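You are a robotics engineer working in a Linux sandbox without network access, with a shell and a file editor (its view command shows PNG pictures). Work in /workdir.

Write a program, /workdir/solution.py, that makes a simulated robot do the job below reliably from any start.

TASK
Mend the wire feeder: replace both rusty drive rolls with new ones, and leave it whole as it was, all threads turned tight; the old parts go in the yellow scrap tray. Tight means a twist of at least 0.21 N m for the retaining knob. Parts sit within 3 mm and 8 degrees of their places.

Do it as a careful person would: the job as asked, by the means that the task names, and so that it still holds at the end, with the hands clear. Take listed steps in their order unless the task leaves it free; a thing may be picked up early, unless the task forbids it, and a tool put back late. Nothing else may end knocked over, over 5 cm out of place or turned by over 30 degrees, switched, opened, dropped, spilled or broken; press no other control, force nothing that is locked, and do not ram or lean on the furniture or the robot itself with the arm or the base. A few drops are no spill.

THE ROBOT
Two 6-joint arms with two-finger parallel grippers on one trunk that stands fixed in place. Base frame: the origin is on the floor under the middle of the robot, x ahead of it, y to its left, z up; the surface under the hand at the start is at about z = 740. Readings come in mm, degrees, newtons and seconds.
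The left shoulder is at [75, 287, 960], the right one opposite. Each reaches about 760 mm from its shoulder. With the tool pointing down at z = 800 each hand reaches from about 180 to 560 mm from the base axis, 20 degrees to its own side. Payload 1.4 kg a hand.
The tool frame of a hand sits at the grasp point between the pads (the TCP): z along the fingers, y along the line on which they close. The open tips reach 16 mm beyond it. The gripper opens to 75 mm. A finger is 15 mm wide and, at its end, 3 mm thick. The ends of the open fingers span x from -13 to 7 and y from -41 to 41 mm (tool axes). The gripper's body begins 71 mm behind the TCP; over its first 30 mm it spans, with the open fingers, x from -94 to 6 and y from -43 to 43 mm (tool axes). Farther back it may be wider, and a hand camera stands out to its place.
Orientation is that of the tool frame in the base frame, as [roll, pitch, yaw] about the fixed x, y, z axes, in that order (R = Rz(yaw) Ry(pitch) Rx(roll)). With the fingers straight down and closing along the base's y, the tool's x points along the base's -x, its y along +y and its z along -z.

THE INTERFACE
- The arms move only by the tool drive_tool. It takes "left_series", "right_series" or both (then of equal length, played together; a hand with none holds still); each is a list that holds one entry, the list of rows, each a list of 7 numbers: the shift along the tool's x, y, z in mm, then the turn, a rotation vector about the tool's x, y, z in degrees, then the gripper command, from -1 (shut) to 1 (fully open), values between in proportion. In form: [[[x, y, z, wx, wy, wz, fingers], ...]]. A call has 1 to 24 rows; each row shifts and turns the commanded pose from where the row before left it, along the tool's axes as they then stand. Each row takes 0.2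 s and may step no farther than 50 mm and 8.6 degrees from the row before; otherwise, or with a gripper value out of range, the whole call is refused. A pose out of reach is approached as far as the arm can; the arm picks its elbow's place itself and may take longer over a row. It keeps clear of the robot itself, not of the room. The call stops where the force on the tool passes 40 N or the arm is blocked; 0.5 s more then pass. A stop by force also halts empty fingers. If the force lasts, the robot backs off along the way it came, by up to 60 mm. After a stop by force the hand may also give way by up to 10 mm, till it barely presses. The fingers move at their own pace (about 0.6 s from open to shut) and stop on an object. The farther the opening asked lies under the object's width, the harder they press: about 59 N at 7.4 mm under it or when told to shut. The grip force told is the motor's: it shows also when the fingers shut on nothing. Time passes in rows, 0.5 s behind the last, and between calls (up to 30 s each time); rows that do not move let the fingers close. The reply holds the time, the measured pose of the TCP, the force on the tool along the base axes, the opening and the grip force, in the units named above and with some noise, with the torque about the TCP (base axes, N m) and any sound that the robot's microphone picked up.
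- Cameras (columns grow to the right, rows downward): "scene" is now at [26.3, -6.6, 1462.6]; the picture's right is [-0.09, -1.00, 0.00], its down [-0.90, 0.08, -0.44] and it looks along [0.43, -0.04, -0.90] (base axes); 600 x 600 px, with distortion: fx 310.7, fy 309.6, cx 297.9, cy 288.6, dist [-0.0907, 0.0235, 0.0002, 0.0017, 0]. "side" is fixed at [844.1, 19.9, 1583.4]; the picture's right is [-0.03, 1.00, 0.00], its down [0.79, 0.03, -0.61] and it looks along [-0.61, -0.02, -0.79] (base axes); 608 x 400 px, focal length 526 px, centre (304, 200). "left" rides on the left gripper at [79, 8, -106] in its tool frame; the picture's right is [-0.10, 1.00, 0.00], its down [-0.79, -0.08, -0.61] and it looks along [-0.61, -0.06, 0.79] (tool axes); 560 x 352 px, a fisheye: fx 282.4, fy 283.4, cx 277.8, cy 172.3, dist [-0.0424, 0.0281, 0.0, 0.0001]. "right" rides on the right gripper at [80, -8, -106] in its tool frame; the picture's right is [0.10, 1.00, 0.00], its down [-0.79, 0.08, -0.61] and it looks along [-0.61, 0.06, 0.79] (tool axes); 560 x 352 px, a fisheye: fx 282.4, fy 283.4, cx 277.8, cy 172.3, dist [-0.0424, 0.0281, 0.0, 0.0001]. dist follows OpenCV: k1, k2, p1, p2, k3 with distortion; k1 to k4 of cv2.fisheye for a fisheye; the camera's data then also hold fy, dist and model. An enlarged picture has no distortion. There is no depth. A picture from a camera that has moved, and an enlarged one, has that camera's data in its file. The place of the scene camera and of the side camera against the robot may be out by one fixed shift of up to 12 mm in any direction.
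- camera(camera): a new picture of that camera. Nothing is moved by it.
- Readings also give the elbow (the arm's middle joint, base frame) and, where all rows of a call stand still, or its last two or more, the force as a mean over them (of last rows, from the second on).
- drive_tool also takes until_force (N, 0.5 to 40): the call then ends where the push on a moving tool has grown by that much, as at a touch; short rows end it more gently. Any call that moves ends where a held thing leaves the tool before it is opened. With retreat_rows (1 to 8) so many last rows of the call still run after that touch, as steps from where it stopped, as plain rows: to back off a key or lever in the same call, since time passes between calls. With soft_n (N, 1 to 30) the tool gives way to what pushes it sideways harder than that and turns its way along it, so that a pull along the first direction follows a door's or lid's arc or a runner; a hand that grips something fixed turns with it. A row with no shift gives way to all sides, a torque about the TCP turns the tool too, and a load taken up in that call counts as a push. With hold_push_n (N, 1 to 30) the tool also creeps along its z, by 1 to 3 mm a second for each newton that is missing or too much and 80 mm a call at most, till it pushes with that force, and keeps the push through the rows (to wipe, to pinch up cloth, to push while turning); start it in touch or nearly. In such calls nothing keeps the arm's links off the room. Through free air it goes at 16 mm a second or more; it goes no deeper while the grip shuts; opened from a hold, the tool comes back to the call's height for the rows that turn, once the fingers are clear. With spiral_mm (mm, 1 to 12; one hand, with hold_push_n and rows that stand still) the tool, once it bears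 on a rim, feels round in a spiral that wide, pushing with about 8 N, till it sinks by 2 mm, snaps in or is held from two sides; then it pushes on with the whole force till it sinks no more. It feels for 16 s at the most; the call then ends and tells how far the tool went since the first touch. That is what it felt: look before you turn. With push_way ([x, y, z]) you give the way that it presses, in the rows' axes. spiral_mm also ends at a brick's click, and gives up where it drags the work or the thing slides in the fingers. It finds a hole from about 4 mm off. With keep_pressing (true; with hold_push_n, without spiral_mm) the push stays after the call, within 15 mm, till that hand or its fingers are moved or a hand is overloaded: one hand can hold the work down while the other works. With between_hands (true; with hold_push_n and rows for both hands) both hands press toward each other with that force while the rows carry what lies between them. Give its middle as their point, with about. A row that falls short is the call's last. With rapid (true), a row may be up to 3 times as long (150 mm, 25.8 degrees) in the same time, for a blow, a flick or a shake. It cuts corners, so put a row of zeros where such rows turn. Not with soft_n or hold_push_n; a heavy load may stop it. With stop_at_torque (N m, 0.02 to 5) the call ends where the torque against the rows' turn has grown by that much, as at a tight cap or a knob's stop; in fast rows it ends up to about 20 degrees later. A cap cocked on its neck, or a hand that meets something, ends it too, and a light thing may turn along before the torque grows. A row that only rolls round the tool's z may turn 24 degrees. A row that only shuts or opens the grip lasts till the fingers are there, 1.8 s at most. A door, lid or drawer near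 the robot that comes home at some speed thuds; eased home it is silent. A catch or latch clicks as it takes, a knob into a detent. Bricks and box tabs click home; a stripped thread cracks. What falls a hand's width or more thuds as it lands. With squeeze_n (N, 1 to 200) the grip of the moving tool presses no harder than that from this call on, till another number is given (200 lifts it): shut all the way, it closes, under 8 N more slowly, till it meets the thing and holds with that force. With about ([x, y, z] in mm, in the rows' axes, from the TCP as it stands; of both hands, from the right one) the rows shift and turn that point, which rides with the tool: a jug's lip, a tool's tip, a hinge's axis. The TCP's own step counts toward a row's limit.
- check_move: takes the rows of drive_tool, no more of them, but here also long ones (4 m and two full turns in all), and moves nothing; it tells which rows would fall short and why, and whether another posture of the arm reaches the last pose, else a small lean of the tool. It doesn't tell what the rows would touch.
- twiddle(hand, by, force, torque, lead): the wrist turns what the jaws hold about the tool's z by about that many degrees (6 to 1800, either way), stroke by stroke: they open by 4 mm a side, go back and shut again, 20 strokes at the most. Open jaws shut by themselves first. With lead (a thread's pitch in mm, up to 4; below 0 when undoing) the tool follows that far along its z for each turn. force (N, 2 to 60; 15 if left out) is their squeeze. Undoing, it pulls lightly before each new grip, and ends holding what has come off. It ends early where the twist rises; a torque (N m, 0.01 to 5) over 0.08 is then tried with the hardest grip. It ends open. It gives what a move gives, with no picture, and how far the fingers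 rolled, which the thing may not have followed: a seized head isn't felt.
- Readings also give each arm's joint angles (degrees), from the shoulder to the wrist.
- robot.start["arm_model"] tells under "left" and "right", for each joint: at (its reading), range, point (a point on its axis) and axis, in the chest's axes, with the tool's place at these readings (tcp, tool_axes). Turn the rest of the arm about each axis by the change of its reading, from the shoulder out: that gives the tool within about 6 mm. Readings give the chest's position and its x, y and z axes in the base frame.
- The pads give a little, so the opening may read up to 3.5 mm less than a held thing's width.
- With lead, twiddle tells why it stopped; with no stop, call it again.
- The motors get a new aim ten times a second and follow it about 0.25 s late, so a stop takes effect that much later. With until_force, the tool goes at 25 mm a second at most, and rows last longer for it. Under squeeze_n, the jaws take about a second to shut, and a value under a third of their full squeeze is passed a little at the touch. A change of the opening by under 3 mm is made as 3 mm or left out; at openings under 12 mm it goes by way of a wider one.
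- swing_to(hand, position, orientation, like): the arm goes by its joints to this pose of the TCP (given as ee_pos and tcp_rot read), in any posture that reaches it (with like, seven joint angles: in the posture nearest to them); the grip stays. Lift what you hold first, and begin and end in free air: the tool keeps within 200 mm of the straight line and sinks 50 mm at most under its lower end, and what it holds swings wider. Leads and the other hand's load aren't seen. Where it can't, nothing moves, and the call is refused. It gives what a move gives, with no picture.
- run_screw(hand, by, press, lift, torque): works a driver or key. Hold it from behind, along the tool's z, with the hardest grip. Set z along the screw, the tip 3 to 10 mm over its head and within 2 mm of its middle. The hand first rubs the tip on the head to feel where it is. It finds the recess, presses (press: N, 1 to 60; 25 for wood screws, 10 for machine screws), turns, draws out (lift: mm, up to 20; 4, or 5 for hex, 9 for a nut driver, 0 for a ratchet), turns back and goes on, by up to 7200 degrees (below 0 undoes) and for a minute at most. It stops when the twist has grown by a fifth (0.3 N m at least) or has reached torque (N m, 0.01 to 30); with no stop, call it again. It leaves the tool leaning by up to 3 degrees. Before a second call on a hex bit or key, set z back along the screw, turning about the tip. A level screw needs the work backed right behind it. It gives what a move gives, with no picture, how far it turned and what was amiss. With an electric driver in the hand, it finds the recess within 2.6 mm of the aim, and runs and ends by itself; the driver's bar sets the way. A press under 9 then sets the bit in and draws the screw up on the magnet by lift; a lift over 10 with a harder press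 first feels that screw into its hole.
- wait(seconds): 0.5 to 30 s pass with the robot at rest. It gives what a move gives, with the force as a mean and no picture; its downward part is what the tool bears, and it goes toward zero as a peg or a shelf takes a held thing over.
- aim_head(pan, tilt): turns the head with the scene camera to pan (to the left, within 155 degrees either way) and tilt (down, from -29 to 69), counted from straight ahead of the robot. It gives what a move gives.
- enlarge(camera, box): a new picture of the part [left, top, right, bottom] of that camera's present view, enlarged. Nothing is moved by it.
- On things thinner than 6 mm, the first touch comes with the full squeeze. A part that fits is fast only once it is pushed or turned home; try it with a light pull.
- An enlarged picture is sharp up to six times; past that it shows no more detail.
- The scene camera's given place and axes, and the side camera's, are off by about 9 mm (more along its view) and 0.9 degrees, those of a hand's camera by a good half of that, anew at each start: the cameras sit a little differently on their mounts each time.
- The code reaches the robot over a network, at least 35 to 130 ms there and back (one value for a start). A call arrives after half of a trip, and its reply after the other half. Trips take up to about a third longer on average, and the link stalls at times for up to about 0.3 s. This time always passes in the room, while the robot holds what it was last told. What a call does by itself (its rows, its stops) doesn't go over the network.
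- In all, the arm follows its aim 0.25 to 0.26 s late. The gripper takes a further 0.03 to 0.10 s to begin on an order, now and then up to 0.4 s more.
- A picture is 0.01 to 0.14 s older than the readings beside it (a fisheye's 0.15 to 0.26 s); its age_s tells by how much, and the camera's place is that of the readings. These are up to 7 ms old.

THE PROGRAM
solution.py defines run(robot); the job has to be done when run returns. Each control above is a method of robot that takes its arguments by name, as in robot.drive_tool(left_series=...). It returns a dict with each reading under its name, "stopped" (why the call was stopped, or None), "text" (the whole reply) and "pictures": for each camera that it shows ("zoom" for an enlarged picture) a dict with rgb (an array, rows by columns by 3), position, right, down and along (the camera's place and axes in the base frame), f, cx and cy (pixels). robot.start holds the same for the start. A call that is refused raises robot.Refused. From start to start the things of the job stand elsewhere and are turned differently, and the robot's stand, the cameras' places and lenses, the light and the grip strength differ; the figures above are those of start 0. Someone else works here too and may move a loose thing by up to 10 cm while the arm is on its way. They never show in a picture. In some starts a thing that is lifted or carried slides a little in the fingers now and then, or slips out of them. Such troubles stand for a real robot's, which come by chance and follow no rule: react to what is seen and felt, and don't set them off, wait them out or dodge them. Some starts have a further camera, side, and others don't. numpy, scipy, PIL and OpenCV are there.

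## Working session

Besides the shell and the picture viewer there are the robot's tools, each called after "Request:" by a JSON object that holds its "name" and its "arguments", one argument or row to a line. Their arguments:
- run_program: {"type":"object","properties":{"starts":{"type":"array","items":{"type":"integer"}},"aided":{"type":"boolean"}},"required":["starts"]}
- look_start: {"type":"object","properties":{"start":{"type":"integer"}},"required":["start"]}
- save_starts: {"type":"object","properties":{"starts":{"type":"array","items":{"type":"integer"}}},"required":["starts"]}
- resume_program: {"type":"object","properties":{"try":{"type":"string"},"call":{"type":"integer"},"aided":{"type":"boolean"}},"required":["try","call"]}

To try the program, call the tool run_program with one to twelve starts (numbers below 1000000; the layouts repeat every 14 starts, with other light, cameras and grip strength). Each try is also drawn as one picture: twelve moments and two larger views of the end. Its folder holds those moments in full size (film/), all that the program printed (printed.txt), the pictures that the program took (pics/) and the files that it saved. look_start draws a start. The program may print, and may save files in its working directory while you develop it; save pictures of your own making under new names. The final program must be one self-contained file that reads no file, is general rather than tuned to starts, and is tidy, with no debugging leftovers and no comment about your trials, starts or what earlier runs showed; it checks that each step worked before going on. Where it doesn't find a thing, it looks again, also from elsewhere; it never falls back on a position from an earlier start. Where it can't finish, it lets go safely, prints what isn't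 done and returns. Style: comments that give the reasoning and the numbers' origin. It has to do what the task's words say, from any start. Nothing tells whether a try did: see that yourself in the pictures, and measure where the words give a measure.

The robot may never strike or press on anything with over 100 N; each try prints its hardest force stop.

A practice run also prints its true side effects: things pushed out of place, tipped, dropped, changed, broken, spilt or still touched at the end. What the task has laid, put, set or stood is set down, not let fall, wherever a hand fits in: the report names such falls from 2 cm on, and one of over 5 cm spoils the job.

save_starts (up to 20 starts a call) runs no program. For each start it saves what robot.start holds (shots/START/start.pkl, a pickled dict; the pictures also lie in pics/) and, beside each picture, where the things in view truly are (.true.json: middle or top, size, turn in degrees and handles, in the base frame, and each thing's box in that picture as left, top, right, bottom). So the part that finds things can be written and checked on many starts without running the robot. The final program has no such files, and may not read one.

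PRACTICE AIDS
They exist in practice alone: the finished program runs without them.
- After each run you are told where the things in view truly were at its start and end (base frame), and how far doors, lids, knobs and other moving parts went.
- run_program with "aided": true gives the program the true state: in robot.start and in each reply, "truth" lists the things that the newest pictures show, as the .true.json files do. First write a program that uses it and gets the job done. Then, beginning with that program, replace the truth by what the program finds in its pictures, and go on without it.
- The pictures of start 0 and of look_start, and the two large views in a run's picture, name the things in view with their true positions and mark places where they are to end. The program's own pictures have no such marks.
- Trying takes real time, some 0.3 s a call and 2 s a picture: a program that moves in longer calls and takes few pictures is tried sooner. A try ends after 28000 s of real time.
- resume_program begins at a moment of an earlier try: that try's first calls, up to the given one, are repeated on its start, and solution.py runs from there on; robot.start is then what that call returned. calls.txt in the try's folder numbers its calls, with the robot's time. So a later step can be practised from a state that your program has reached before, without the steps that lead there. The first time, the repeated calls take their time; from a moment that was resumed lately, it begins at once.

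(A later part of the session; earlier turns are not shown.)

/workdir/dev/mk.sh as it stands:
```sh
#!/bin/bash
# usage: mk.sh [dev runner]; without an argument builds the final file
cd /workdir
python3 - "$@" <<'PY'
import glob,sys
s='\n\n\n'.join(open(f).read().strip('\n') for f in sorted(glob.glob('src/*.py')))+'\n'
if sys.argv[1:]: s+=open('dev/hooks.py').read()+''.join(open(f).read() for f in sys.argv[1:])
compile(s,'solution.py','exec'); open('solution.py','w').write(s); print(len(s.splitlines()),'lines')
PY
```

View /workdir/runs/052_start256/film.png

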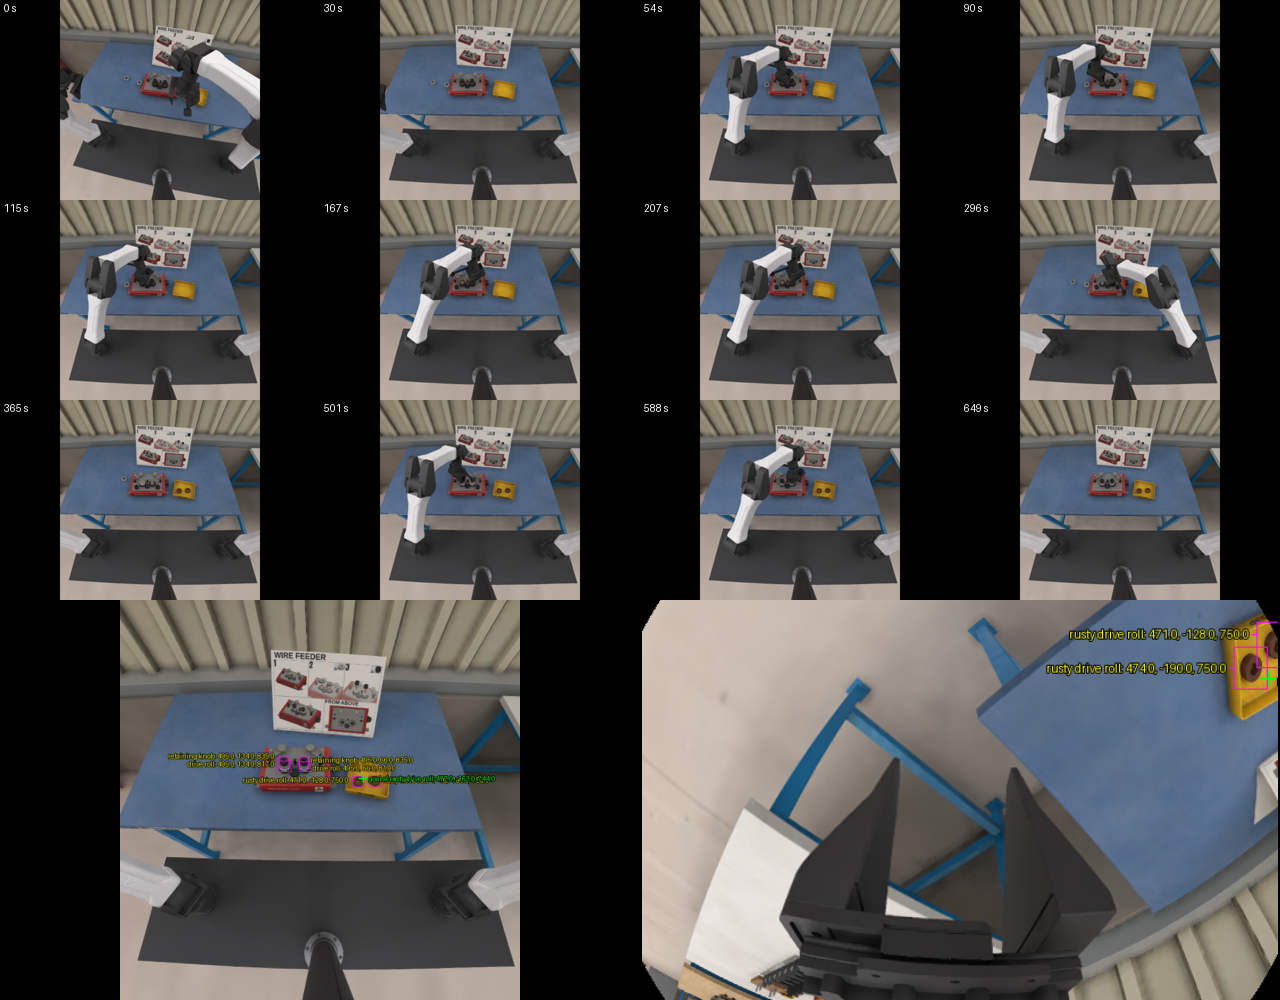

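```bash
cd /workdir; diff <(cat solution.py) runs/052_start256/solution.py && echo same; cp solution.py /tmp/final_v9.py; sed -n 1,49p dev/main.py; cat dev/hooks.py; cat dev/rp.py; sed -n 270,353p runs/052_start256/calls.txt | awk '{printf "%s:%s:%s ", $1,$2,substr($4,1,3)}'
```

```text
same

# ---- checkpoints and truth
import copy
def _save(job,tag):
    class P(pickle.Pickler):
        def persistent_id(s,o):
            return 'robot' if o is job.robot else 'KNOB' if o is KNOB else 'ROLL' if o is ROLL else None
        def reducer_override(s,o):
            if isinstance(o,type) and o.__name__ in ('Job','Hand','Bench','Eye','Thing','Chain'): return (str,(o.__name__,))
            return NotImplemented
    def flat(o):
        if o is job.robot: return ('@robot',)
        if o is KNOB or o is ROLL: return ('@part',o.name.upper())
        if isinstance(o,(Job,Hand,Bench,Eye,Thing,Chain,View)): return ('@obj',type(o).__name__,id(o),{k:flat(v) for k,v in o.__dict__.items()})
        if isinstance(o,list): return [flat(v) for v in o]
        return o
    pickle.dump(flat(job),open(f'state_{TAP.n}.pkl','wb'))
def _load(path,robot):
    seen={}
    def un(o):
        if isinstance(o,tuple) and o and isinstance(o[0],str):
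            if o[0]=='@robot': return robot
            if o[0]=='@part': return globals()[o[1]]
            if o[0]=='@obj':
                if o[2] not in seen:
                    x=seen[o[2]]=object.__new__(globals()[o[1]]); x.__dict__.update({k:un(v) for k,v in o[3].items()})
                return seen[o[2]]
        if isinstance(o,list): return [un(v) for v in o]
        return o
    return un(pickle.load(open(path,'rb')))
_attempt=Job.attempt
def attempt(s,words,step):
    say(f'===== [{TAP.n}] {words}'); _save(s,words); t0=time.time()
    def st():
        try: step()
        except Exception as e:
            import traceback; say('!!!!! SETBACK',repr(e),[f.name for f in traceback.extract_tb(e.__traceback__) if f.name not in('g','st','play')]); raise
    r=_attempt(s,words,st)
    if 'truth' in TAP.__dict__: say('TRUTH',truth())
    return r
Job.attempt=attempt
_line=Job.line_up
def line_up(s,hand,T):
    _line(s,hand,T)
    if 'truth' in TAP.__dict__: say('LINED',truth('retaining knob' if hand.held.part is KNOB else 'drive roll'))
Job.line_up=line_up
_run=run
RESUME=None
def run(robot):


# ======================= development only =======================
import pickle, os, time
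np.set_printoptions(precision=2, suppress=True, linewidth=220)
class Tap:
    """Logs every call; replays the first calls of an earlier log."""
    def __init__(s, robot, replay=None, upto=0):
        s.robot = robot; s.Refused = getattr(robot, 'Refused', RuntimeError); s.old = []; s.n = 0
        s.f = open('calls.pkl', 'wb') if robot is not None else None
        if replay:
            s.old = load_calls(replay); s.start = s.old[0][2]; s.old = s.old[1:upto + 1]
        else: s.start = robot.start
        s.keep('start', {}, s.start); s.last = s.start
    def keep(s, name, kw, r):
        if s.f is None: return
        r = dict(r); r['pictures'] = {k: dict(p, rgb=cv2.imencode('.png', np.asarray(p['rgb']))[1].tobytes()) for k, p in r.get('pictures', {}).items()}
        pickle.dump((name, kw, r), s.f); s.f.flush()
    def __getattr__(s, name):
        def call(**kw):
            if s.n < len(s.old):
                n0, kw0, r = s.old[s.n]
                if n0 != name: raise RuntimeError(f'replay: call {s.n + 1} was {n0}, now {name}')
                if name == 'drive_tool':
                    for side, arm in ARMS.items():
                        k = side + '_series'
                        if k in kw:
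                            for row in kw[k][0][::-1]: arm.command = arm.command @ inv(pose(rot(row[3:6]), row[:3]))
                            for row in kw0[k][0]: arm.command = arm.command @ pose(rot(row[3:6]), row[:3])
                kw = kw0
            elif s.robot is None: raise EOFError
            else: r = getattr(s.robot, name)(**kw)
            s.n += 1; s.keep(name, kw, r); s.last = r
            if r.get('truth'): s.truth = r['truth']
            if 'time' in r: s.t = r['time']
            if r.get('stopped'): print(f'   [{s.n}] STOP', r['stopped'])
            for k in r:
                if 'sound' in k or 'heard' in k: print(f'   [{s.n}] SOUND', r[k])
            return r
        return call
def load_calls(path):
    out = []
    with open(path if path.endswith('.pkl') else f'/workdir/runs/{path}/calls.pkl', 'rb') as f:
        while True:
            try: n, kw, r = pickle.load(f)
            except (EOFError, pickle.UnpicklingError): break
            for p in r['pictures'].values(): p['rgb'] = cv2.imdecode(np.frombuffer(p['rgb'], np.uint8), 1)
            out.append((n, kw, r))
    return out
ARMS = {}
_init = Arm.__init__
def _arm_init(s, robot, side): _init(s, robot, side); ARMS[side] = s
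Arm.__init__ = _arm_init
def show(a, tag=''):
    print(f'[{a.robot.n}] {tag:8s} t={a.robot.__dict__.get("t",0):.1f} now', a.now[:3, 3], 'lag', gap(a.reading, a.command), 'F', a.force, 'T', a.torque, 'w', a.width)
def things(t, name):
    t = t['truth'] if 'truth' in t else t; t = t['things'] if isinstance(t, dict) else t
    return [o for o in t if o['name'] == name]
def tr(t, name): return [(o['centre'], o['yaw'], o['tilt']) for o in things(t, name)]
exec(open('/workdir/dev/lib2.py').read())
TAP=None; traced(None)
exec(open('/workdir/dev/main.py').read())
_save=lambda *a:0
SEARCHES=[]
_s1=search
def search(view,shape,*a,**k):
    r=_s1(view,shape,*a,**k); SEARCHES.append((TAP.n,view,shape,a,r)); return r
_C={}
def replay(runname,n,upto=10**6,fn=None):
    """Runs the job offline from the checkpoint at call n."""
    global TAP
    TAP=Tap(None,runname,upto); TAP.n=n
    job=_load(f'/workdir/runs/{runname}/state_{n}.pkl',TAP); ARMS.update({h.side:h for h in job.hands})
    try: (fn or Job.mend)(job)
    except (EOFError,RuntimeError) as e: print('END',repr(e))
    return job
def pic(i,**k):
    n,view,shape,a,r=SEARCHES[i]; im=drawm(view,inv(view.place)@r[0],shape,**k); im[view.blocked>0]//=2
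    cv2.putText(im,f'{n} {r[1]:.2f}',(5,25),0,.8,(0,255,255),2); return im
270:438.5:dri 271:441.0:dri 272:443.6:dri 273:446.1:dri 274:448.7:dri 275:451.3:dri 276:453.9:dri 277:456.4:dri 278:459.0:dri 279:461.6:dri 280:463.9:dri 281:466.5:dri 282:469.1:dri 283:471.7:dri 284:474.3:dri 285:475.4:dri 286:476.2:dri 287:477.0:dri 288:477.7:dri 289:478.5:dri 290:479.2:dri 291:480.0:dri 292:480.8:dri 293:481.5:dri 294:482.3:dri 295:483.0:dri 296:483.8:dri 297:486.5:dri 298:488.1:dri 299:488.9:dri 300:489.7:dri 301:490.4:dri 302:491.2:dri 303:491.9:dri 304:492.7:dri 305:493.5:dri 306:494.2:dri 307:495.0:dri 308:495.8:dri 309:496.5:dri 310:499.1:dri 311:500.8:dri 312:501.5:dri 313:502.3:dri 314:503.0:dri 315:503.8:dri 316:504.6:dri 317:505.3:dri 318:506.1:dri 319:506.8:dri 320:507.6:dri 321:508.4:dri 322:509.1:dri 323:511.7:dri 324:512.9:dri 325:513.8:dri 326:515.1:dri 327:516.6:dri 328:516.7:enl 329:516.8:enl 330:520.5:dri 331:520.5:enl 332:520.6:enl 333:521.8:dri 334:522.8:dri 335:523.6:dri 336:524.4:dri 337:525.1:dri 338:525.9:dri 339:527.2:dri 340:528.9:dri 341:531.5:dri 342:534.2:dri 343:534.3:enl 344:534.4:enl 345:535.7:dri 346:535.7:enl 347:536.5:dri 348:537.3:dri 349:538.1:dri 350:538.8:dri 351:539.6:dri 352:540.4:dri 353:541.1:dri 
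```

```bash
cd /workdir; cat > dev/probe2.py <<'E'
import numpy as np, cv2
def rot(v): return cv2.Rodrigues(np.radians(np.asarray(v,float)))[0]
def run(robot):
    def show(tag,r):
        p=robot.camera(camera='left'); t=p.get('truth'); t=t['things'] if isinstance(t,dict) else t
        k=[(o['centre'],o['yaw'],o.get('tilt')) for o in t if o['name']=='retaining knob' and o['centre'][1]<100]
        print(tag,'rot',r['left_tcp_rot'],'T',r['left_ft_torque'],'F',r['left_ft_force'],'w',r['left_width'],k,r.get('stopped'))
    r=robot.start; show('start',r)
    g=(27-8)/37.5-1
    for i in range(14):
        a,b,c=r['left_tcp_rot']; R=rot((0,0,c))@rot((0,b,0))@rot((a,0,0))
        w=(-(4 if i<8 else -4)*R.T@[0,0,1.]).tolist()
        r=robot.drive_tool(left_series=[[[0,0,0,*w,g],[0,0,0,0,0,0,g]]],about=[-3,0,8]); show(i,r)
        if r['left_ft_torque'][2]>1.1: break
E
cp dev/probe2.py solution.py
```

```text
(no output)
```

Request:
{"name": "resume_program", "arguments": {
  "try": "052_start256",
  "call": 417,
  "aided": true
}}

```text
start 256: the program ran to its end; ended at 652 s after 29 calls; force stops 0; side effects: feeder knob1 is still touched; picture: runs/053_start256/film.png
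truly, at the start (base frame, mm): drive roll middle [525.0, 265.0, 746.0], turned 154.0 degrees; drive roll middle [550.0, 382.0, 746.0], turned -79.0 degrees; retaining knob middle [495.0, 134.0, 835.0], turned -90.0 degrees; retaining knob middle [495.0, 66.0, 835.0], turned -90.0 degrees; rusty drive roll middle [495.0, 134.0, 817.0], turned -90.0 degrees; rusty drive roll middle [495.0, 66.0, 817.0], turned -90.0 degrees; feeder scrap top [476.0, -163.0, 744.0], turned -102.0 degrees; yellow scrap tray middle [476.0, -163.0, 755.0], turned -102.0 degrees
truly, at the end (base frame, mm): drive roll middle [495.0, 66.0, 817.0], turned 150.0 degrees; drive roll middle [495.0, 134.0, 817.0], turned -90.0 degrees; retaining knob middle [495.0, 134.0, 835.0], turned -92.0 degrees; retaining knob middle [495.0, 66.0, 835.0], turned -61.0 degrees; rusty drive roll middle [471.0, -128.0, 750.0], turned -132.0 degrees; rusty drive roll middle [474.0, -190.0, 750.0], turned -132.0 degrees; feeder scrap top [477.0, -163.0, 744.0], turned -102.0 degrees; yellow scrap tray middle [477.0, -163.0, 755.0], turned -102.0 degrees; wire feeder leaflet middle [806.0, -7.0, 873.0], turned -96.0 degrees
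start rot [-179.4, 9.9, -117.7] T [-0.48, -0.98, 0.6] F [-6.5, 3.0, -0.5] w 26.6 [([495.0, 66.0, 835.0], -46.0, 0)] None
0 rot [-179.3, 10.0, -121.2] T [-0.39, -0.49, 0.62] F [-2.7, 0.7, 1.6] w 26.6 [([495.0, 66.0, 835.0], -50.0, 0)] None
1 rot [-179.3, 10.0, -124.1] T [0.28, -0.16, 0.8] F [-0.1, -1.9, 3.3] w 26.6 [([495.0, 66.0, 835.0], -53.0, 0)] None
2 rot [-179.3, 10.0, -127.5] T [0.26, -0.14, 0.9] F [-0.2, -1.8, 3.0] w 26.6 [([495.0, 66.0, 835.0], -56.0, 0)] None
3 rot [-179.3, 10.1, -131.0] T [0.41, -0.21, 1.03] F [-0.5, -1.6, 3.3] w 26.6 [([495.0, 66.0, 835.0], -59.0, 0)] None
4 rot [-179.1, 9.8, -135.2] T [0.15, 0.07, 0.92] F [0.8, -2.4, 3.7] w 26.8 [([495.0, 66.0, 835.0], -61.0, 0)] None
5 rot [-179.0, 9.8, -139.9] T [0.19, 0.16, 0.83] F [-0.9, -2.4, 2.0] w 27.5 [([495.0, 66.0, 835.0], -61.0, 0)] None
6 rot [-179.0, 10.1, -144.4] T [0.17, 0.14, 0.74] F [2.1, -2.4, 2.6] w 27.7 [([495.0, 66.0, 835.0], -61.0, 0)] None
7 rot [-179.0, 10.2, -148.8] T [0.2, 0.2, 0.61] F [-0.6, -0.1, 0.8] w 28.1 [([495.0, 66.0, 835.0], -61.0, 0)] None
8 rot [-179.0, 10.2, -148.7] T [0.18, 0.18, 0.12] F [1.5, 0.2, 2.0] w 28.1 [([495.0, 66.0, 835.0], -61.0, 0)] None
9 rot [-179.1, 10.3, -147.1] T [-0.08, -0.16, -0.32] F [-0.8, 0.5, 2.2] w 28.1 [([495.0, 66.0, 835.0], -61.0, 0)] None
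10 rot [-179.2, 10.1, -143.0] T [-0.11, -0.05, -0.26] F [0.4, 0.7, 0.2] w 27.7 [([495.0, 66.0, 835.0], -61.0, 0)] None
11 rot [-179.1, 10.3, -139.1] T [-0.15, -0.06, -0.26] F [0.0, -0.2, 2.7] w 27.4 [([495.0, 66.0, 835.0], -61.0, 0)] None
12 rot [-179.1, 10.3, -134.7] T [-0.19, -0.15, -0.18] F [-0.2, 0.9, 1.9] w 26.8 [([495.0, 66.0, 835.0], -61.0, 0)] None
13 rot [-179.3, 10.2, -131.8] T [-0.14, 0.1, -0.4] F [2.0, -0.1, 3.3] w 26.5 [([495.0, 66.0, 835.0], -61.0, 0)] None
```

```bash
cd /workdir; cp /tmp/final_v9.py solution.py; for d in runs/0[2-5]*; do if [ -f $d/log.txt ]; then t=$(grep TRUTH $d/log.txt | tail -1 | grep -o 'retaining knob \[[^]]*835.0\] y[-0-9.]*' | sed 's/.* y//' | tr '\n' ' '); p=$(grep -o 'with .* N m' $d/printed.txt 2>/dev/null); [ -n "$p" ] && [ -n "$t" ] && echo "$(basename $d) $t $p"; fi; done
```

```text
041_start133 -94.0 -89.0  with 0.58 and 0.42 N m
041_start208 -91.0 -93.0  with 0.44 and 0.54 N m
042_start208 -20.0 -4.0  with 0.61 and 0.46 N m
043_start142 -94.0 -94.0  with 0.58 and 0.53 N m
043_start147 -96.0 -91.0  with 0.70 and 0.39 N m
043_start151 -91.0 -130.0  with 0.39 and 0.50 N m
```

```bash
cd /workdir; for d in 042_start208 043_start151; do echo "#### $d"; grep -n "=====\|LINED\|SETBACK\|SOUND" runs/$d/log.txt | cut -c1-220 | tail -22; cat runs/$d/printed.txt | tail -8; done; diff <(sed -n '/^# ======================= development only/,$p' runs/042_start208/solution.py) <(sed -n '/^# ======================= development only/,$p' runs/043_start142/solution.py) | head -60
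```

```text
#### 042_start208
1:===== [217] finding the feeder
45:===== [253] fitting the left knob
80:LINED retaining knob [446.0, 35.0, 847.0] y0.0 t1; retaining knob [486.0, -13.0, 810.0] y-135.0 t0
150:===== [351] fitting the right knob
187:LINED retaining knob [445.0, 34.0, 835.0] y-20.0 t0; retaining knob [445.0, -35.0, 845.0] y0.0 t0
254:===== [451] emptying the hands
256:===== [451] checking the work
Both rolls are replaced, and the knobs are tightened with 0.61 and 0.46 N m.
#### 043_start151
67:!!!!! SETBACK Setback('dropped') ['take_off', 'set_down', 'lower', 'move', 'send']
69:===== [68] taking stock
99:===== [83] taking the right knob off
143:===== [123] scrapping the left rusty roll
155:!!!!! SETBACK Setback('dropped') ['scrap', 'pick', 'lift', 'move', 'send']
157:===== [130] taking stock
190:===== [145] picking up a fallen rusty roll
215:===== [164] scrapping a loose rusty roll
235:===== [180] scrapping the right rusty roll
255:===== [196] fitting the left new roll
268:!!!!! SETBACK Setback('dropped') ['fit_roll', 'pick', 'lift', 'move', 'send']
270:===== [209] taking stock
282:===== [218] fitting the left new roll
300:LINED drive roll [427.0, 115.0, 746.0] y-130.0 t0; drive roll [444.0, -65.0, 827.0] y90.0 t1
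308:===== [249] fitting the right new roll
327:LINED drive roll [444.0, -134.0, 830.0] y-150.0 t1; drive roll [445.0, -66.0, 817.0] y90.0 t0
335:===== [279] fitting the left knob
353:LINED retaining knob [445.0, -65.0, 847.0] y-90.0 t0; retaining knob [412.0, -172.0, 810.0] y-180.0 t0
419:===== [366] fitting the right knob
437:LINED retaining knob [445.0, -66.0, 835.0] y-91.0 t0; retaining knob [445.0, -133.0, 847.0] y-90.0 t1
508:===== [455] emptying the hands
510:===== [455] checking the work
Setback in taking the left knob off: dropped.
Setback in scrapping the left rusty roll: dropped.
Setback in fitting the left new roll: dropped.
Both rolls are replaced, and the knobs are tightened with 0.39 and 0.50 N m.
109a110,132
> # ---- injected drops: the fingers open by accident at a random row of a carry
> import random
> DROP={}
> _send=Arm.send
> def send(s,steps,**o):
>     if not DROP:
>         rng=DROP['rng']=random.Random(int(abs(TAP.start['left_ee_pos'][0]*1000)+TAP.start['left_ee_pos'][2]*10)); DROP['left']={'knob':1,'rusty roll':1,'new roll':1}; DROP['seen']=set()
>     rng=DROP['rng']
>     if s.held and s.held.carried and not o and len(steps)>3 and DROP['left'][s.held.name] and not DROP.get('busy') and rng.random()<P_DROP:
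>         DROP['left'][s.held.name]-=1; k=rng.randrange(1,len(steps)); w=s.held.part.width+14
>         say('DROP',s.held.name,'row',k,'of',len(steps))
>         _send(s,steps[:k]+[(q,w) for q,_ in steps[k:k+3]]+[(None,w)]*3)
>         raise Setback('dropped')
>     return _send(s,steps,**o)
> Arm.send=send
> P_DROP=.3
> _rescue=Job.rescue
> def rescue(s,t):
>     DROP['busy']=1
>     try: return _rescue(s,t)
>     finally: DROP['busy']=0
> Job.rescue=rescue
> 
173,179d195
< 
< def awkward(job):
<     for side,T in ((1,shift(-3,78,70)@spin(1)),(-1,shift(40,-12,70))):
<         k=job.spare(DARK,side); KNOB.period=45
<         plan=job.pick(k,[T]); job.set_down(plan.hand,plan.goal)
<     job.take_stock()
< RESUME=('041_start208',217,awkward)
```

```bash
cd /workdir; awk '/===== .*fitting the right knob/{f=1} f' runs/043_start151/log.txt | cut -c1-230 | head -150
```

```text
===== [366] fitting the right knob
[366 579s]  __init__ knob right m4 sweep90 from [-37.3 -73.7  81.5] yaw23 t10 to [ -4.  -35.7 106.8] yaw22 t10
[366 579s]  __init__ knob right m4 sweep90 from [-37.3 -73.7  81.5] yaw23 t10 to [ -4.  -35.7 106.8] yaw22 t10
[367 585s] r travel [-37.  -74.3 116.4] yaw23 t10 miss[-0.  1.  0. -0.  0. -0.] w38.8
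[368 585s] r fix True [-0.7  3.   1.1  0.1 -1.1  0.3] f96
[369 585s] r find knob near [-33. -72.  70.] -> [-32.7 -71.8  69.6] h0.1 l0.3 s83
[370 586s] r move miss[ 1.1 -0.1  0.7] [-37.9 -73.3 100.6] yaw23 t10 lag[-0.9 -2.4 -4.6 -0.2  0.4 -0.5] F[ 0.5 -0.3 -0.1] Tz-0.03 w38.8
[370 586s] r settle True [ 1.1 -0.1  0.7  0.1 -0.4 -0.2]
[371 587s] r move miss[ 0.9 -0.1  0.2] [-37.6 -73.3  81.1] yaw23 t10 lag[-1.8 -1.4 -5.1 -0.3  0.6 -0.3] F[ 0.5 -0.4  1.2] Tz0.04 w38.8
[371 587s] r settle True [ 0.9 -0.1  0.2 -0.  -0.2 -0.2]
[372 589s] r grip [-37.5 -73.2  81.1] yaw23 t10 lag[-1.9 -1.5 -5.1 -0.2  0.6 -0.3] F[ 0.3 -0.7  2.9] Tz-0.02 w26.4 held [-32.5 -71.7  69.6] h0.1 l0.4
[373 591s] r move miss[ 1.4 -0.   1.7] [-38.1 -73.4 114.7] yaw23 t10 lag[ 3.7  0.4  7.   0.4 -1.2 -0.2] F[ 0.2  0.9 -1.8] Tz-0.01 w26.4 held [-33.3 -71.9 103.1] h0.0 l0.2
[374 596s] r travel [ -0.1 -39.3 136.9] yaw113 t10 miss[ 2.  0.  2.  0. -0. -0.] w26.4
[375 596s] r fix True [ 1.7 -2.8 -0.1 -0.   1.1 -0.5] f93
[376 596s] r measure True load [-2.2 -0.1 11.8] carried [ -0.1 -38.2 125.5] h89.8 l1.5 s66
[377 597s] r move miss[0.6 0.9 0.4] [  0.8 -38.8 118.3] yaw112 t10 lag[-0.3  1.3  1.  -0.2 -0.6  0.2] F[ 0.8 -0.1 -0.2] Tz-0.01 w26.4 held [ -0.7 -34.9 107.1] h89.8 l0.3
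[378 597s] r fix True [ 0.   0.  -0.2  0.1  0.2  0.1] f90
[384 602s] r settle True [-0.4  0.2  0.1  0.  -0.  -0.1] (6 calls)
LINED retaining knob [445.0, -66.0, 835.0] y-91.0 t0; retaining knob [445.0, -133.0, 847.0] y-90.0 t1
[385 604s] r move miss[-5.8 -1.1 -7.2] [  7.2 -36.8 114.9] yaw113 t10 lag[ -8.2  -1.9 -13.   -0.5   2.3  -0.1] F[ 1.2 -0.4  6.4] Tz0.01 w26.4 held [  6.1 -32.8 103.7] h90.1 l1.6
[386 605s] r move miss[-9.1 -2.4 -7.6] [  6.2 -36.3 115.3] yaw113 t10 lag[-9.8 -1.  -4.7 -0.1  1.8 -0.2] F[ 1.1 -0.1  2.7] Tz-0.01 w26.4 held [  5.2 -32.3 104. ] h90.2 l2.2
[387 606s] r move miss[-10.4  -2.4  -7.6] [  3.9 -37.5 115.3] yaw113 t10 lag[-12.1  -1.6  -4.4  -0.3   2.4  -0.4] F[2.3 0.3 2.5] Tz0.01 w26.4 held [  2.9 -33.5 104.1] h90.2 l2.5
[388 607s] r move miss[-11.2  -2.6  -7.2] [  2.7 -37.7 114.9] yaw113 t10 lag[-15.3  -2.4 -10.3  -0.8   3.4  -0.1] F[0.9 1.6 4.6] Tz0.05 w26.4 held [  1.7 -33.7 103.7] h90.0 l2.5
[389 611s] r play 17 rapid [ -1.4 -32.1 113.8] yaw-67 t12 lag[-10.2  -2.8  -9.7   0.5   3.1  -1.3] F[5.  2.3 3.1] Tz0.07 w26.8 held [  0.7 -36.1 102.7] h-89.3 l3.0
[390 614s] r move miss[ 0.5  0.3 13. ] [ -1.9 -32.4 114.8] yaw-67 t12 lag[ 2.4  1.  19.   0.4 -1.   0.1] F[ 1.7  2.4 -8.2] Tz0.05 w26.8 held [  0.1 -36.4 103.7] h-89.3 l2.8
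[392 617s] r play 9 rapid [  1.6 -38.1 113.6] yaw112 t10 lag[-0.8  2.3 -3.   0.1  0.6  0.7] F[-0.6 -0.7  0.2] Tz-0.02 w38.8 held [  0.1 -34.2 102.4] h89.7 l0.3
[393 620s] r play 9 rapid [ -0.5 -32.7 112.8] yaw-67 t11 lag[ 0.3  0.7 -1.3  0.6  0.5 -0.9] F[1.2 0.3 0.5] Tz0.04 w26.4 held [  1.3 -36.9 101.1] h-89.7 l1.0
[394 622s] r play 9 rapid [  1.6 -37.7 112.9] yaw113 t10 lag[-0.3  2.1 -1.   0.4  0.4  0.3] F[-1.7 -1.1  0.3] Tz-0.02 w39.3 held [ -0.1 -33.7 101.1] h90.2 l0.3
[395 625s] r play 9 rapid [ -0.3 -33.  112.7] yaw-67 t11 lag[ 0.1  0.9 -1.8  0.5  0.3 -0.6] F[ 0.8  0.1 -0.5] Tz0.08 w26.4 held [  1.4 -37.2 101. ] h-89.9 l0.9
[396 627s] r play 9 rapid [  3.1 -37.6 114.1] yaw113 t10 lag[-1.8  1.9 -2.7 -0.   0.6  0.5] F[-1.7 -1.1 -0.1] Tz-0.03 w39.3 held [  1.5 -33.5 102.4] h90.0 l0.4
[397 630s] r play 9 rapid [ -0.5 -32.2 113.4] yaw-67 t11 lag[-0.1 -0.  -4.6  0.5  0.7 -1.2] F[1.1 0.5 0.4] Tz0.03 w26.2 held [  1.3 -36.4 101.6] h-89.3 l1.0
[398 633s] r play 9 rapid [ -0.4 -38.6 111.2] yaw112 t10 lag[ 0.8  2.7 -1.5  0.3  0.3  0.5] F[-0.6 -1.1 -0.8] Tz0.01 w39.3 held [ -2.  -34.6  99.4] h90.0 l0.1
[399 635s] r play 9 rapid [ -0.5 -32.7 110.5] yaw-67 t11 lag[-0.2  0.5 -2.9  0.7  0.5 -0.6] F[-3.4 -0.5  0. ] Tz-0.02 w26.4 held [  1.2 -36.9  98.8] h-89.9 l1.1
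[400 638s] r play 9 rapid [  1.8 -37.9 111.1] yaw113 t10 lag[-0.1  2.3 -1.7  0.3  0.4  0.4] F[-1.4 -1.  -0.2] Tz-0.06 w39.3 held [  0.1 -33.9  99.3] h90.1 l0.2
[401 640s] r play 9 rapid [ -0.2 -32.3 111.6] yaw-67 t11 lag[ 0.1  0.2 -2.6  0.4  0.4 -0.9] F[2.4 1.2 2.6] Tz0.04 w26.2 held [  1.6 -36.5  99.8] h-89.6 l0.8
[402 643s] r play 9 rapid [  2.9 -38.1 112.1] yaw113 t10 lag[-1.2  2.4 -3.2  0.2  0.5  0.4] F[-1.3 -0.8 -0.3] Tz-0.01 w39.3 held [  1.2 -34.1 100.3] h90.1 l0.3
[403 646s] r play 9 rapid [ -0.5 -32.2 111.1] yaw-67 t11 lag[ 0.4  0.1 -2.6  0.6  0.5 -0.8] F[0.4 0.4 1.1] Tz0.05 w26.2 held [  1.3 -36.4  99.4] h-89.7 l0.9
[404 648s] r play 9 rapid [  0.6 -38.7 108.1] yaw112 t10 lag[ 0.2  3.  -0.7  0.3  0.2  0.6] F[-1.3 -0.3 -0.1] Tz-0.04 w39.3 held [ -1.  -34.7  96.3] h89.9 l0.1
[405 651s] r play 9 rapid [ -0.8 -32.4 107.5] yaw-67 t11 lag[ 0.7  0.3  0.3  0.6  0.2 -0.6] F[ 0.1  0.5 -0.3] Tz0.01 w26.4 held [  0.9 -36.6  95.7] h-89.9 l1.0
[406 653s] r play 9 rapid [  1.4 -37.7 109.7] yaw113 t10 lag[ 0.1  2.4 -1.9  0.1  0.1  0.2] F[ 0.2 -0.7  0.3] Tz0.0 w39.3 held [ -0.4 -33.7  97.9] h90.3 l0.1
[407 656s] r play 9 rapid [ -0.5 -32.9 108.7] yaw-67 t11 lag[ 0.4  0.9 -1.5  0.5  0.4 -0.7] F[-3.  -0.3 -0.4] Tz0.04 w26.4 held [  1.2 -37.1  96.9] h-89.8 l0.8
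[408 659s] r play 9 rapid [  2.7 -38.1 109.9] yaw112 t10 lag[-1.   2.7 -3.   0.2  0.6  0.6] F[ 0.1  0.2 -0.4] Tz-0.02 w39.3 held [  1.1 -34.1  98.1] h89.9 l0.3
[409 660s] r play 2 rapid [  1.  -39.3 109.7] yaw98 t10 lag[-1.3 -0.4 -3.6 -0.1  0.3 -0.3] F[4.4 0.8 3.6] Tz0.04 w26.2 held [  0.5 -35.1  97.9] h75.0 l0.3
[410 661s] r play 1 rapid [  0.2 -39.6 109.7] yaw83 t10 lag[-1.8 -0.7 -4.9 -0.1  0.4 -0.5] F[ 3.7 -0.1 -0.8] Tz0.03 w26.2 held [  0.8 -35.3  97.8] h60.2 l0.3
[411 662s] r play 1 rapid [ -0.4 -39.8 109.8] yaw68 t10 lag[-1.6 -0.1 -2.9 -0.1  0.1 -0.5] F[3.3 1.  3.3] Tz0.05 w26.2 held [  1.2 -35.8  98. ] h45.0 l0.3
[412 662s] r play 1 rapid [ -2.1 -37.9 109.4] yaw53 t10 lag[-1.1 -1.  -2.7  0.   0.1 -0.5] F[ 3.1 -0.4  4.1] Tz0.03 w26.2 held [  0.6 -34.5  97.6] h30.1 l0.3
[413 663s] r play 1 rapid [ -2.2 -38.5 109.4] yaw38 t10 lag[-1.2 -0.6 -2.4 -0.1 -0.  -0.6] F[2.8 1.  1.7] Tz0.05 w26.2 held [  1.2 -35.9  97.6] h15.0 l0.2
[414 664s] r play 1 rapid [ -3.2 -36.8 109.2] yaw23 t10 lag[-1.1 -0.4 -1.8  0.1 -0.1 -0.7] F[2.7 0.  1.5] Tz0.05 w26.2 held [  0.8 -35.2  97.4] h0.3 l0.3
[415 665s] r play 1 rapid [ -3.5 -35.8 109. ] yaw8 t10 lag[-0.8 -1.  -1.4  0.1 -0.2 -0.9] F[ 2.8 -0.3  4.3] Tz0.06 w26.2 held [  0.8 -35.2  97.2] h-14.7 l0.4
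[416 666s] r play 1 rapid [ -3.1 -35.4 109.3] yaw-7 t10 lag[-2.5 -0.7 -1.3 -0.   0.4 -0.9] F[2.2 1.3 2.1] Tz0.02 w26.2 held [  1.2 -36.   97.5] h-29.7 l0.4
[417 666s] r play 1 rapid [ -2.9 -34.4 108.9] yaw-22 t10 lag[-2.1  0.1 -4.   0.   0.7 -0.8] F[ 0.3 -1.5  0.7] Tz0.05 w26.2 held [  1.1 -36.1  97.2] h-44.5 l0.6
[418 667s] r play 1 rapid [ -2.3 -33.4 108.9] yaw-37 t11 lag[-1.7  0.1 -3.5  0.1  0.8 -1.1] F[ 1.6 -0.2  3.8] Tz0.03 w26.2 held [  1.2 -36.1  97.2] h-59.3 l0.7
[419 668s] r play 1 rapid [ -1.7 -32.7 108.9] yaw-52 t11 lag[-0.5  0.7 -4.4  0.5  0.8 -1. ] F[1.4 0.2 2.7] Tz0.04 w26.2 held [  1.1 -36.3  97.2] h-74.4 l1.0
[420 669s] r play 1 rapid [ -1.1 -31.6 108.6] yaw-67 t11 lag[-1.4  1.3 -4.2  0.8  0.8 -0.9] F[1.9 0.8 1.1] Tz0.03 w26.2 held [  0.6 -35.7  96.9] h-89.5 l0.8
[421 671s] r play 9 rapid [  1.4 -38.2 107.9] yaw112 t10 lag[-0.5  2.8 -2.3  0.2  0.3  0.6] F[-0.1  0.4  0.3] Tz-0.01 w39.3 held [ -0.2 -34.2  96.1] h89.9 l0.1
[422 673s] r play 2 rapid [  1.2 -38.7 107.8] yaw98 t10 lag[-1.  -1.  -1.8 -0.3  0.1 -0.6] F[1.6 0.5 2. ] Tz0.02 w26.4 held [  0.7 -34.4  96. ] h75.2 l0.1
[423 674s] r play 1 rapid [  0.5 -38.7 107.9] yaw83 t10 lag[-1.3 -1.  -0.5 -0.2 -0.  -0.5] F[4.1 0.7 1.4] Tz0.04 w26.4 held [  1.1 -34.4  96.1] h60.2 l0.1
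[424 674s] r play 1 rapid [ -0.5 -38.1 107.7] yaw68 t10 lag[-1.3 -1.6 -0.4  0.  -0.1 -0.8] F[ 3.1 -0.3 -1.4] Tz0.02 w26.4 held [  1.1 -34.1  95.9] h45.3 l0.3
[425 675s] r play 1 rapid [ -1.  -38.6 107.5] yaw53 t10 lag[-0.9 -1.   1.8 -0.2 -0.1 -0.6] F[ 1.3  0.9 -0.8] Tz0.02 w26.4 held [  1.7 -35.1  95.8] h30.1 l0.4
[426 676s] r play 1 rapid [ -1.4 -38.  107.4] yaw38 t10 lag[-1.2  0.3 -1.7 -0.1  0.4 -0.6] F[ 2.9  0.6 -0.1] Tz0.07 w26.4 held [  2.1 -35.4  95.6] h15.2 l0.4
[427 677s] r play 1 rapid [ -1.7 -37.2 107.5] yaw23 t10 lag[-1.8 -0.1 -0.9  0.   0.5 -0.7] F[ 1.7  0.5 -0.7] Tz0.04 w26.4 held [  2.4 -35.6  95.7] h0.2 l0.6
[428 678s] r play 1 rapid [ -2.3 -35.9 107.3] yaw8 t11 lag[-2.4 -0.8 -0.7  0.2  0.7 -0.8] F[1.4 0.8 0.4] Tz0.07 w26.4 held [  2.1 -35.4  95.6] h-14.7 l0.7
[429 678s] r play 1 rapid [ -2.1 -35.3 107.2] yaw-7 t11 lag[-1.7 -0.4 -0.7  0.4  0.7 -0.8] F[ 0.7 -0.1  1.4] Tz0.04 w26.4 held [  2.3 -36.   95.5] h-29.8 l0.9
[430 679s] r play 1 rapid [ -2.  -35.  106.9] yaw-22 t11 lag[-1.4  0.5 -0.1  0.5  0.8 -0.7] F[ 2.3  0.3 -0.1] Tz0.03 w26.4 held [  2.1 -36.8  95.2] h-44.8 l1.0
[431 680s] r play 1 rapid [ -1.4 -33.8 107.2] yaw-37 t11 lag[-0.9  1.  -1.7  0.6  0.7 -0.8] F[1.7 1.  2.7] Tz0.07 w26.4 held [  2.1 -36.6  95.5] h-59.7 l1.1
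[432 681s] r play 1 rapid [ -1.1 -33.1 106.6] yaw-52 t11 lag[-1.4  1.7 -0.3  1.1  0.7 -0.8] F[ 1.   0.1 -0.4] Tz0.01 w26.4 held [  1.7 -36.8  94.9] h-74.7 l1.3
[433 681s] r play 1 rapid [ -0.4 -32.5 107. ] yaw-67 t11 lag[-1.   2.4  0.2  1.3  0.7 -0.9] F[ 3.4  0.7 -1.4] Tz0.07 w26.4 held [  1.4 -36.7  95.3] h-89.6 l1.1
[434 684s] r play 9 rapid [  1.3 -37.9 106.3] yaw113 t10 lag[-0.2  2.6 -1.3  0.   0.3  0.4] F[-1.3  0.3 -0.6] Tz0.03 w39.3 held [ -0.3 -33.8  94.5] h90.1 l0.2
[435 686s] r play 2 rapid [  1.3 -38.3 106.3] yaw98 t10 lag[ 0.4 -0.5 -0.1 -0.2 -0.  -0.6] F[-0.1 -0.5  0.2] Tz0.05 w26.4 held [  0.8 -34.   94.5] h75.3 l0.2
[436 686s] r play 1 rapid [  0.7 -39.  106.2] yaw83 t10 lag[-1.1 -0.9  1.2 -0.  -0.1 -0.6] F[ 2.9  1.1 -1.1] Tz0.01 w26.4 held [  1.3 -34.7  94.4] h60.2 l0.2
[437 687s] r play 1 rapid [ -0.4 -37.5 106.4] yaw68 t10 lag[-0.9 -1.8  2.4  0.1 -0.1 -0.6] F[5.  0.7 1.5] Tz0.08 w26.4 held [  1.3 -33.5  94.6] h45.2 l0.4
[438 688s] r play 1 rapid [ -0.8 -38.  105.9] yaw53 t10 lag[-1.5 -1.6  1.7 -0.   0.  -0.9] F[ 2.5  0.4 -0.4] Tz0.02 w26.4 held [  1.9 -34.6  94.2] h30.4 l0.3
[439 689s] r play 1 rapid [ -1.8 -37.2 106.2] yaw38 t10 lag[-0.7 -1.3  1.9  0.1  0.  -0.9] F[ 3.3  1.7 -0.8] Tz0.04 w26.4 held [  1.7 -34.5  94.4] h15.4 l0.4
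[440 690s] r play 1 rapid [ -2.1 -35.9 105.9] yaw23 t10 lag[-1.1 -1.7  1.6  0.2  0.2 -0.9] F[1.6 0.  1.3] Tz0.04 w26.4 held [  2.  -34.3  94.1] h0.4 l0.5
[441 690s] r play 1 rapid [ -1.9 -36.2 106.1] yaw8 t10 lag[-2.4 -0.8  2.3  0.1  0.3 -1. ] F[2.  0.5 0.6] Tz0.05 w26.4 held [  2.5 -35.6  94.3] h-14.6 l0.5
[442 691s] r play 1 rapid [ -2.5 -34.6 105.8] yaw-7 t11 lag[-1.5 -0.4  1.8  0.3  0.4 -0.7] F[ 0.4 -0.7 -0.8] Tz0.05 w26.4 held [  1.9 -35.3  94.1] h-29.7 l0.7
[443 692s] r play 1 rapid [ -1.8 -35.  105.7] yaw-22 t11 lag[-0.9  0.7  1.9  0.4  0.3 -0.8] F[ 2.5  0.8 -1.5] Tz0.08 w26.4 held [  2.3 -36.7  93.9] h-44.8 l0.8
[444 693s] r play 1 rapid [ -2.  -33.2 105.5] yaw-37 t11 lag[ 0.1  1.   1.6  0.6  0.3 -0.7] F[ 0.8 -0.5 -1.6] Tz0.1 w26.4 held [  1.6 -36.   93.8] h-59.7 l1.0
[445 694s] r play 1 rapid [ -1.1 -33.6 105.7] yaw-52 t11 lag[-0.1  2.1  1.8  0.8  0.2 -1. ] F[ 1.9  1.  -0.3] Tz0.06 w26.4 held [  1.7 -37.2  94. ] h-74.5 l0.9
[446 694s] r play 1 rapid [ -0.7 -33.1 105.3] yaw-67 t11 lag[-0.6  4.3  1.6  1.3  0.4 -0.7] F[ 0.1 -0.3 -2.5] Tz0.05 w26.4 held [  1.1 -37.3  93.6] h-89.6 l1.1
[447 697s] r play 9 rapid [  2.9 -37.2 108.3] yaw113 t10 lag[-1.6  1.8 -3.1  0.2  0.6  0.3] F[ 0.5  0.3 -0.8] Tz-0.02 w39.3 held [  1.3 -33.2  96.5] h90.2 l0.4
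[448 698s] r play 2 rapid [  1.6 -39.6 107.8] yaw98 t10 lag[-1.7 -0.5 -3.4 -0.1  0.2 -0.4] F[3.5 1.4 2.7] Tz0.03 w26.2 held [  1.1 -35.4  96. ] h75.0 l0.3
[449 699s] r play 1 rapid [  0.2 -39.4 108.2] yaw83 t10 lag[-1.3 -0.2 -2.5 -0.1  0.1 -1.2] F[ 3.7 -0.1  1.8] Tz0.17 w26.2 held [  0.7 -35.1  96.4] h60.9 l0.2
[450 700s] r play 1 rapid [ -0.3 -39.9 107.6] yaw72 t10 lag[-2.5 -0.2 -5.5 -0.3  0.5 -3.3] F[ 3.3 -0.1  3.1] Tz0.54 w26.2 held [  1.  -35.8  95.8] h49.2 l0.3
[452 702s] r grip [  0.5 -39.9 108. ] yaw72 t10 lag[-0.8  0.  -0.4  0.   0.2 -0.1] F[0.1 0.2 0. ] Tz-0.01 w39.3 held [  1.9 -35.8  96.2] h49.2 l0.4
[453 704s] r move miss[0.9 0.8 2. ] [ -1.2 -40.7 140.6] yaw72 t9 lag[ 2.3  1.8  8.   0.6 -1.  -0.2] F[ 0.5 -0.6 -1. ] Tz-0.02 w39.3
[454 704s] r fix True [-1.5  2.2  0.4 -0.3 -0.2  0.3] f74
[455 704s] r find knob near [  0. -34.  95.] -> [ -0.  -33.5  95.6] h50.2 l0.6 s73
TRUTH drive roll [445.0, -134.0, 817.0] y-150.0 t0; drive roll [445.0, -66.0, 817.0] y90.0 t0; retaining knob [445.0, -66.0, 835.0] y-91.0 t0; retaining knob [445.0, -134.0, 835.0] y-130.0 t0; rusty drive roll [439.0, -399.0, 750.
===== [455] emptying the hands
TRUTH drive roll [445.0, -134.0, 817.0] y-150.0 t0; drive roll [445.0, -66.0, 817.0] y90.0 t0; retaining knob [445.0, -66.0, 835.0] y-91.0 t0; retaining knob [445.0, -134.0, 835.0] y-130.0 t0; rusty drive roll [439.0, -399.0, 750.
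===== [455] checking the work
[457 711s] r travel [-256.2 -445.5  218.9] yaw-50 t0 miss[ 0. -0.  1. -0. -0.  0.] w39.3 (2 calls)
[458 711s]  find_tray [ -18. -330.    0.] h72.0 l0.0 against [ -18. -330.    0.] h72.0 l0.0
[459 711s]  identify scene spot [  -6. -302.   10.] True rusty roll [  -5.3 -299.6   10. ] h12.6 l0.0 s66
[460 711s]  identify scene spot [ -24. -362.   10.] True rusty roll [ -22.7 -358.5   10. ] h12.2 l0.0 s67
[460 711s]  identify scene spot [  32. -422.   10.] True 
[460 711s]  identify scene spot [ -60. -246.   10.] True 
[460 711s]  survey tray [ -18. -330.    0.] h72.0 l0.0 rusty roll [  -5.3 -299.6   10. ] h12.6 l0.0; knob [ 0. 34. 95.] h86.1 l0.0; new roll [  0. -34.  77.] h0.0 l0.0; rusty roll [ -22.7 -358.5   10. ] h12.2 l0.0; knob [  0. -34.
TRUTH drive roll [445.0, -134.0, 817.0] y-150.0 t0; drive roll [445.0, -66.0, 817.0] y90.0 t0; retaining knob [445.0, -66.0, 835.0] y-91.0 t0; retaining knob [445.0, -134.0, 835.0] y-130.0 t0; rusty drive roll [439.0, -399.0, 750.
```

```bash
cd /workdir; cat > solution.py <<'E'
def run(robot):
    p=robot.camera(camera='left'); t=p.get('truth'); t=t['things'] if isinstance(t,dict) else t
    print(robot.start['left_tcp_rot'],[(o['centre'],o['yaw'],o.get('tilt')) for o in t if o['name']=='retaining knob'])
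E
```

```text
(no output)
```

Request:
{"name": "resume_program", "arguments": {
  "try": "052_start256",
  "call": 354,
  "aided": true
}}

```text
start 256: the program ran to its end; ended at 542 s after 1 calls; force stops 0; side effects: feeder knob1 is still touched; picture: runs/054_start256/film.png
truly, at the start (base frame, mm): drive roll middle [525.0, 265.0, 746.0], turned 154.0 degrees; drive roll middle [550.0, 382.0, 746.0], turned -79.0 degrees; retaining knob middle [495.0, 134.0, 835.0], turned -90.0 degrees; retaining knob middle [495.0, 66.0, 835.0], turned -90.0 degrees; rusty drive roll middle [495.0, 134.0, 817.0], turned -90.0 degrees; rusty drive roll middle [495.0, 66.0, 817.0], turned -90.0 degrees; feeder scrap top [476.0, -163.0, 744.0], turned -102.0 degrees; yellow scrap tray middle [476.0, -163.0, 755.0], turned -102.0 degrees
truly, at the end (base frame, mm): drive roll middle [495.0, 66.0, 817.0], turned 150.0 degrees; drive roll middle [495.0, 134.0, 817.0], turned -90.0 degrees; retaining knob middle [495.0, 134.0, 835.0], turned -92.0 degrees; retaining knob middle [495.0, 66.0, 844.0], turned -44.0 degrees; rusty drive roll middle [471.0, -128.0, 750.0], turned -132.0 degrees; rusty drive roll middle [474.0, -190.0, 750.0], turned -132.0 degrees; feeder scrap top [477.0, -163.0, 744.0], turned -102.0 degrees; yellow scrap tray middle [477.0, -163.0, 755.0], turned -102.0 degrees; wire feeder leaflet middle [806.0, -7.0, 873.0], turned -96.0 degrees
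[-179.2, 10.2, -114.5] [([495.0, 134.0, 835.0], -92.0, 0), ([495.0, 66.0, 844.0], -44.0, 4)]
```

```bash
cd /workdir; dev/mk.sh; cmp solution.py runs/052_start256/solution.py && echo "identical to the tested file"; awk 'length>120' solution.py | wc -l; grep -nE "open\(|pickle|truth|import |print\(|TODO|debug|trial|start [0-9]" solution.py; tail -20 solution.py
```

```text
1966 lines
identical to the tested file
0
13:from collections import Counter
14:from contextlib import suppress
15:from functools import partial
16:from itertools import chain, islice, product
18:import cv2
19:import numpy as np
1934:            print(f'Setback in {words}: {setback}.')
1963:        print('Not done: ' + '; '.join(left) + '.')
1966:        print(f'Both rolls are replaced, and the knobs are tightened with {twists} N m.')
            if not self.attempt(words, step):
                self.attempt('taking stock', self.take_stock)


def run(robot):
    """Does the job, leaves the hands empty and clear, and says how it stands."""
    job = Job(robot)
    if any(job.attempt('finding the feeder', job.prepare) for _ in range(3)):
        for _ in range(3):      # the last look may turn up more to do
            job.mend()
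            job.attempt('emptying the hands', job.unload)
            job.attempt('checking the work', job.take_stock)
            if not any(job.steps()):
                break
    left = [words for words, _ in job.steps()]
    if left:
        print('Not done: ' + '; '.join(left) + '.')
    else:
        twists = ' and '.join(f'{job.bench.fitted(KNOB, side).twist:.2f}' for side in SIDES)
        print(f'Both rolls are replaced, and the knobs are tightened with {twists} N m.')
```

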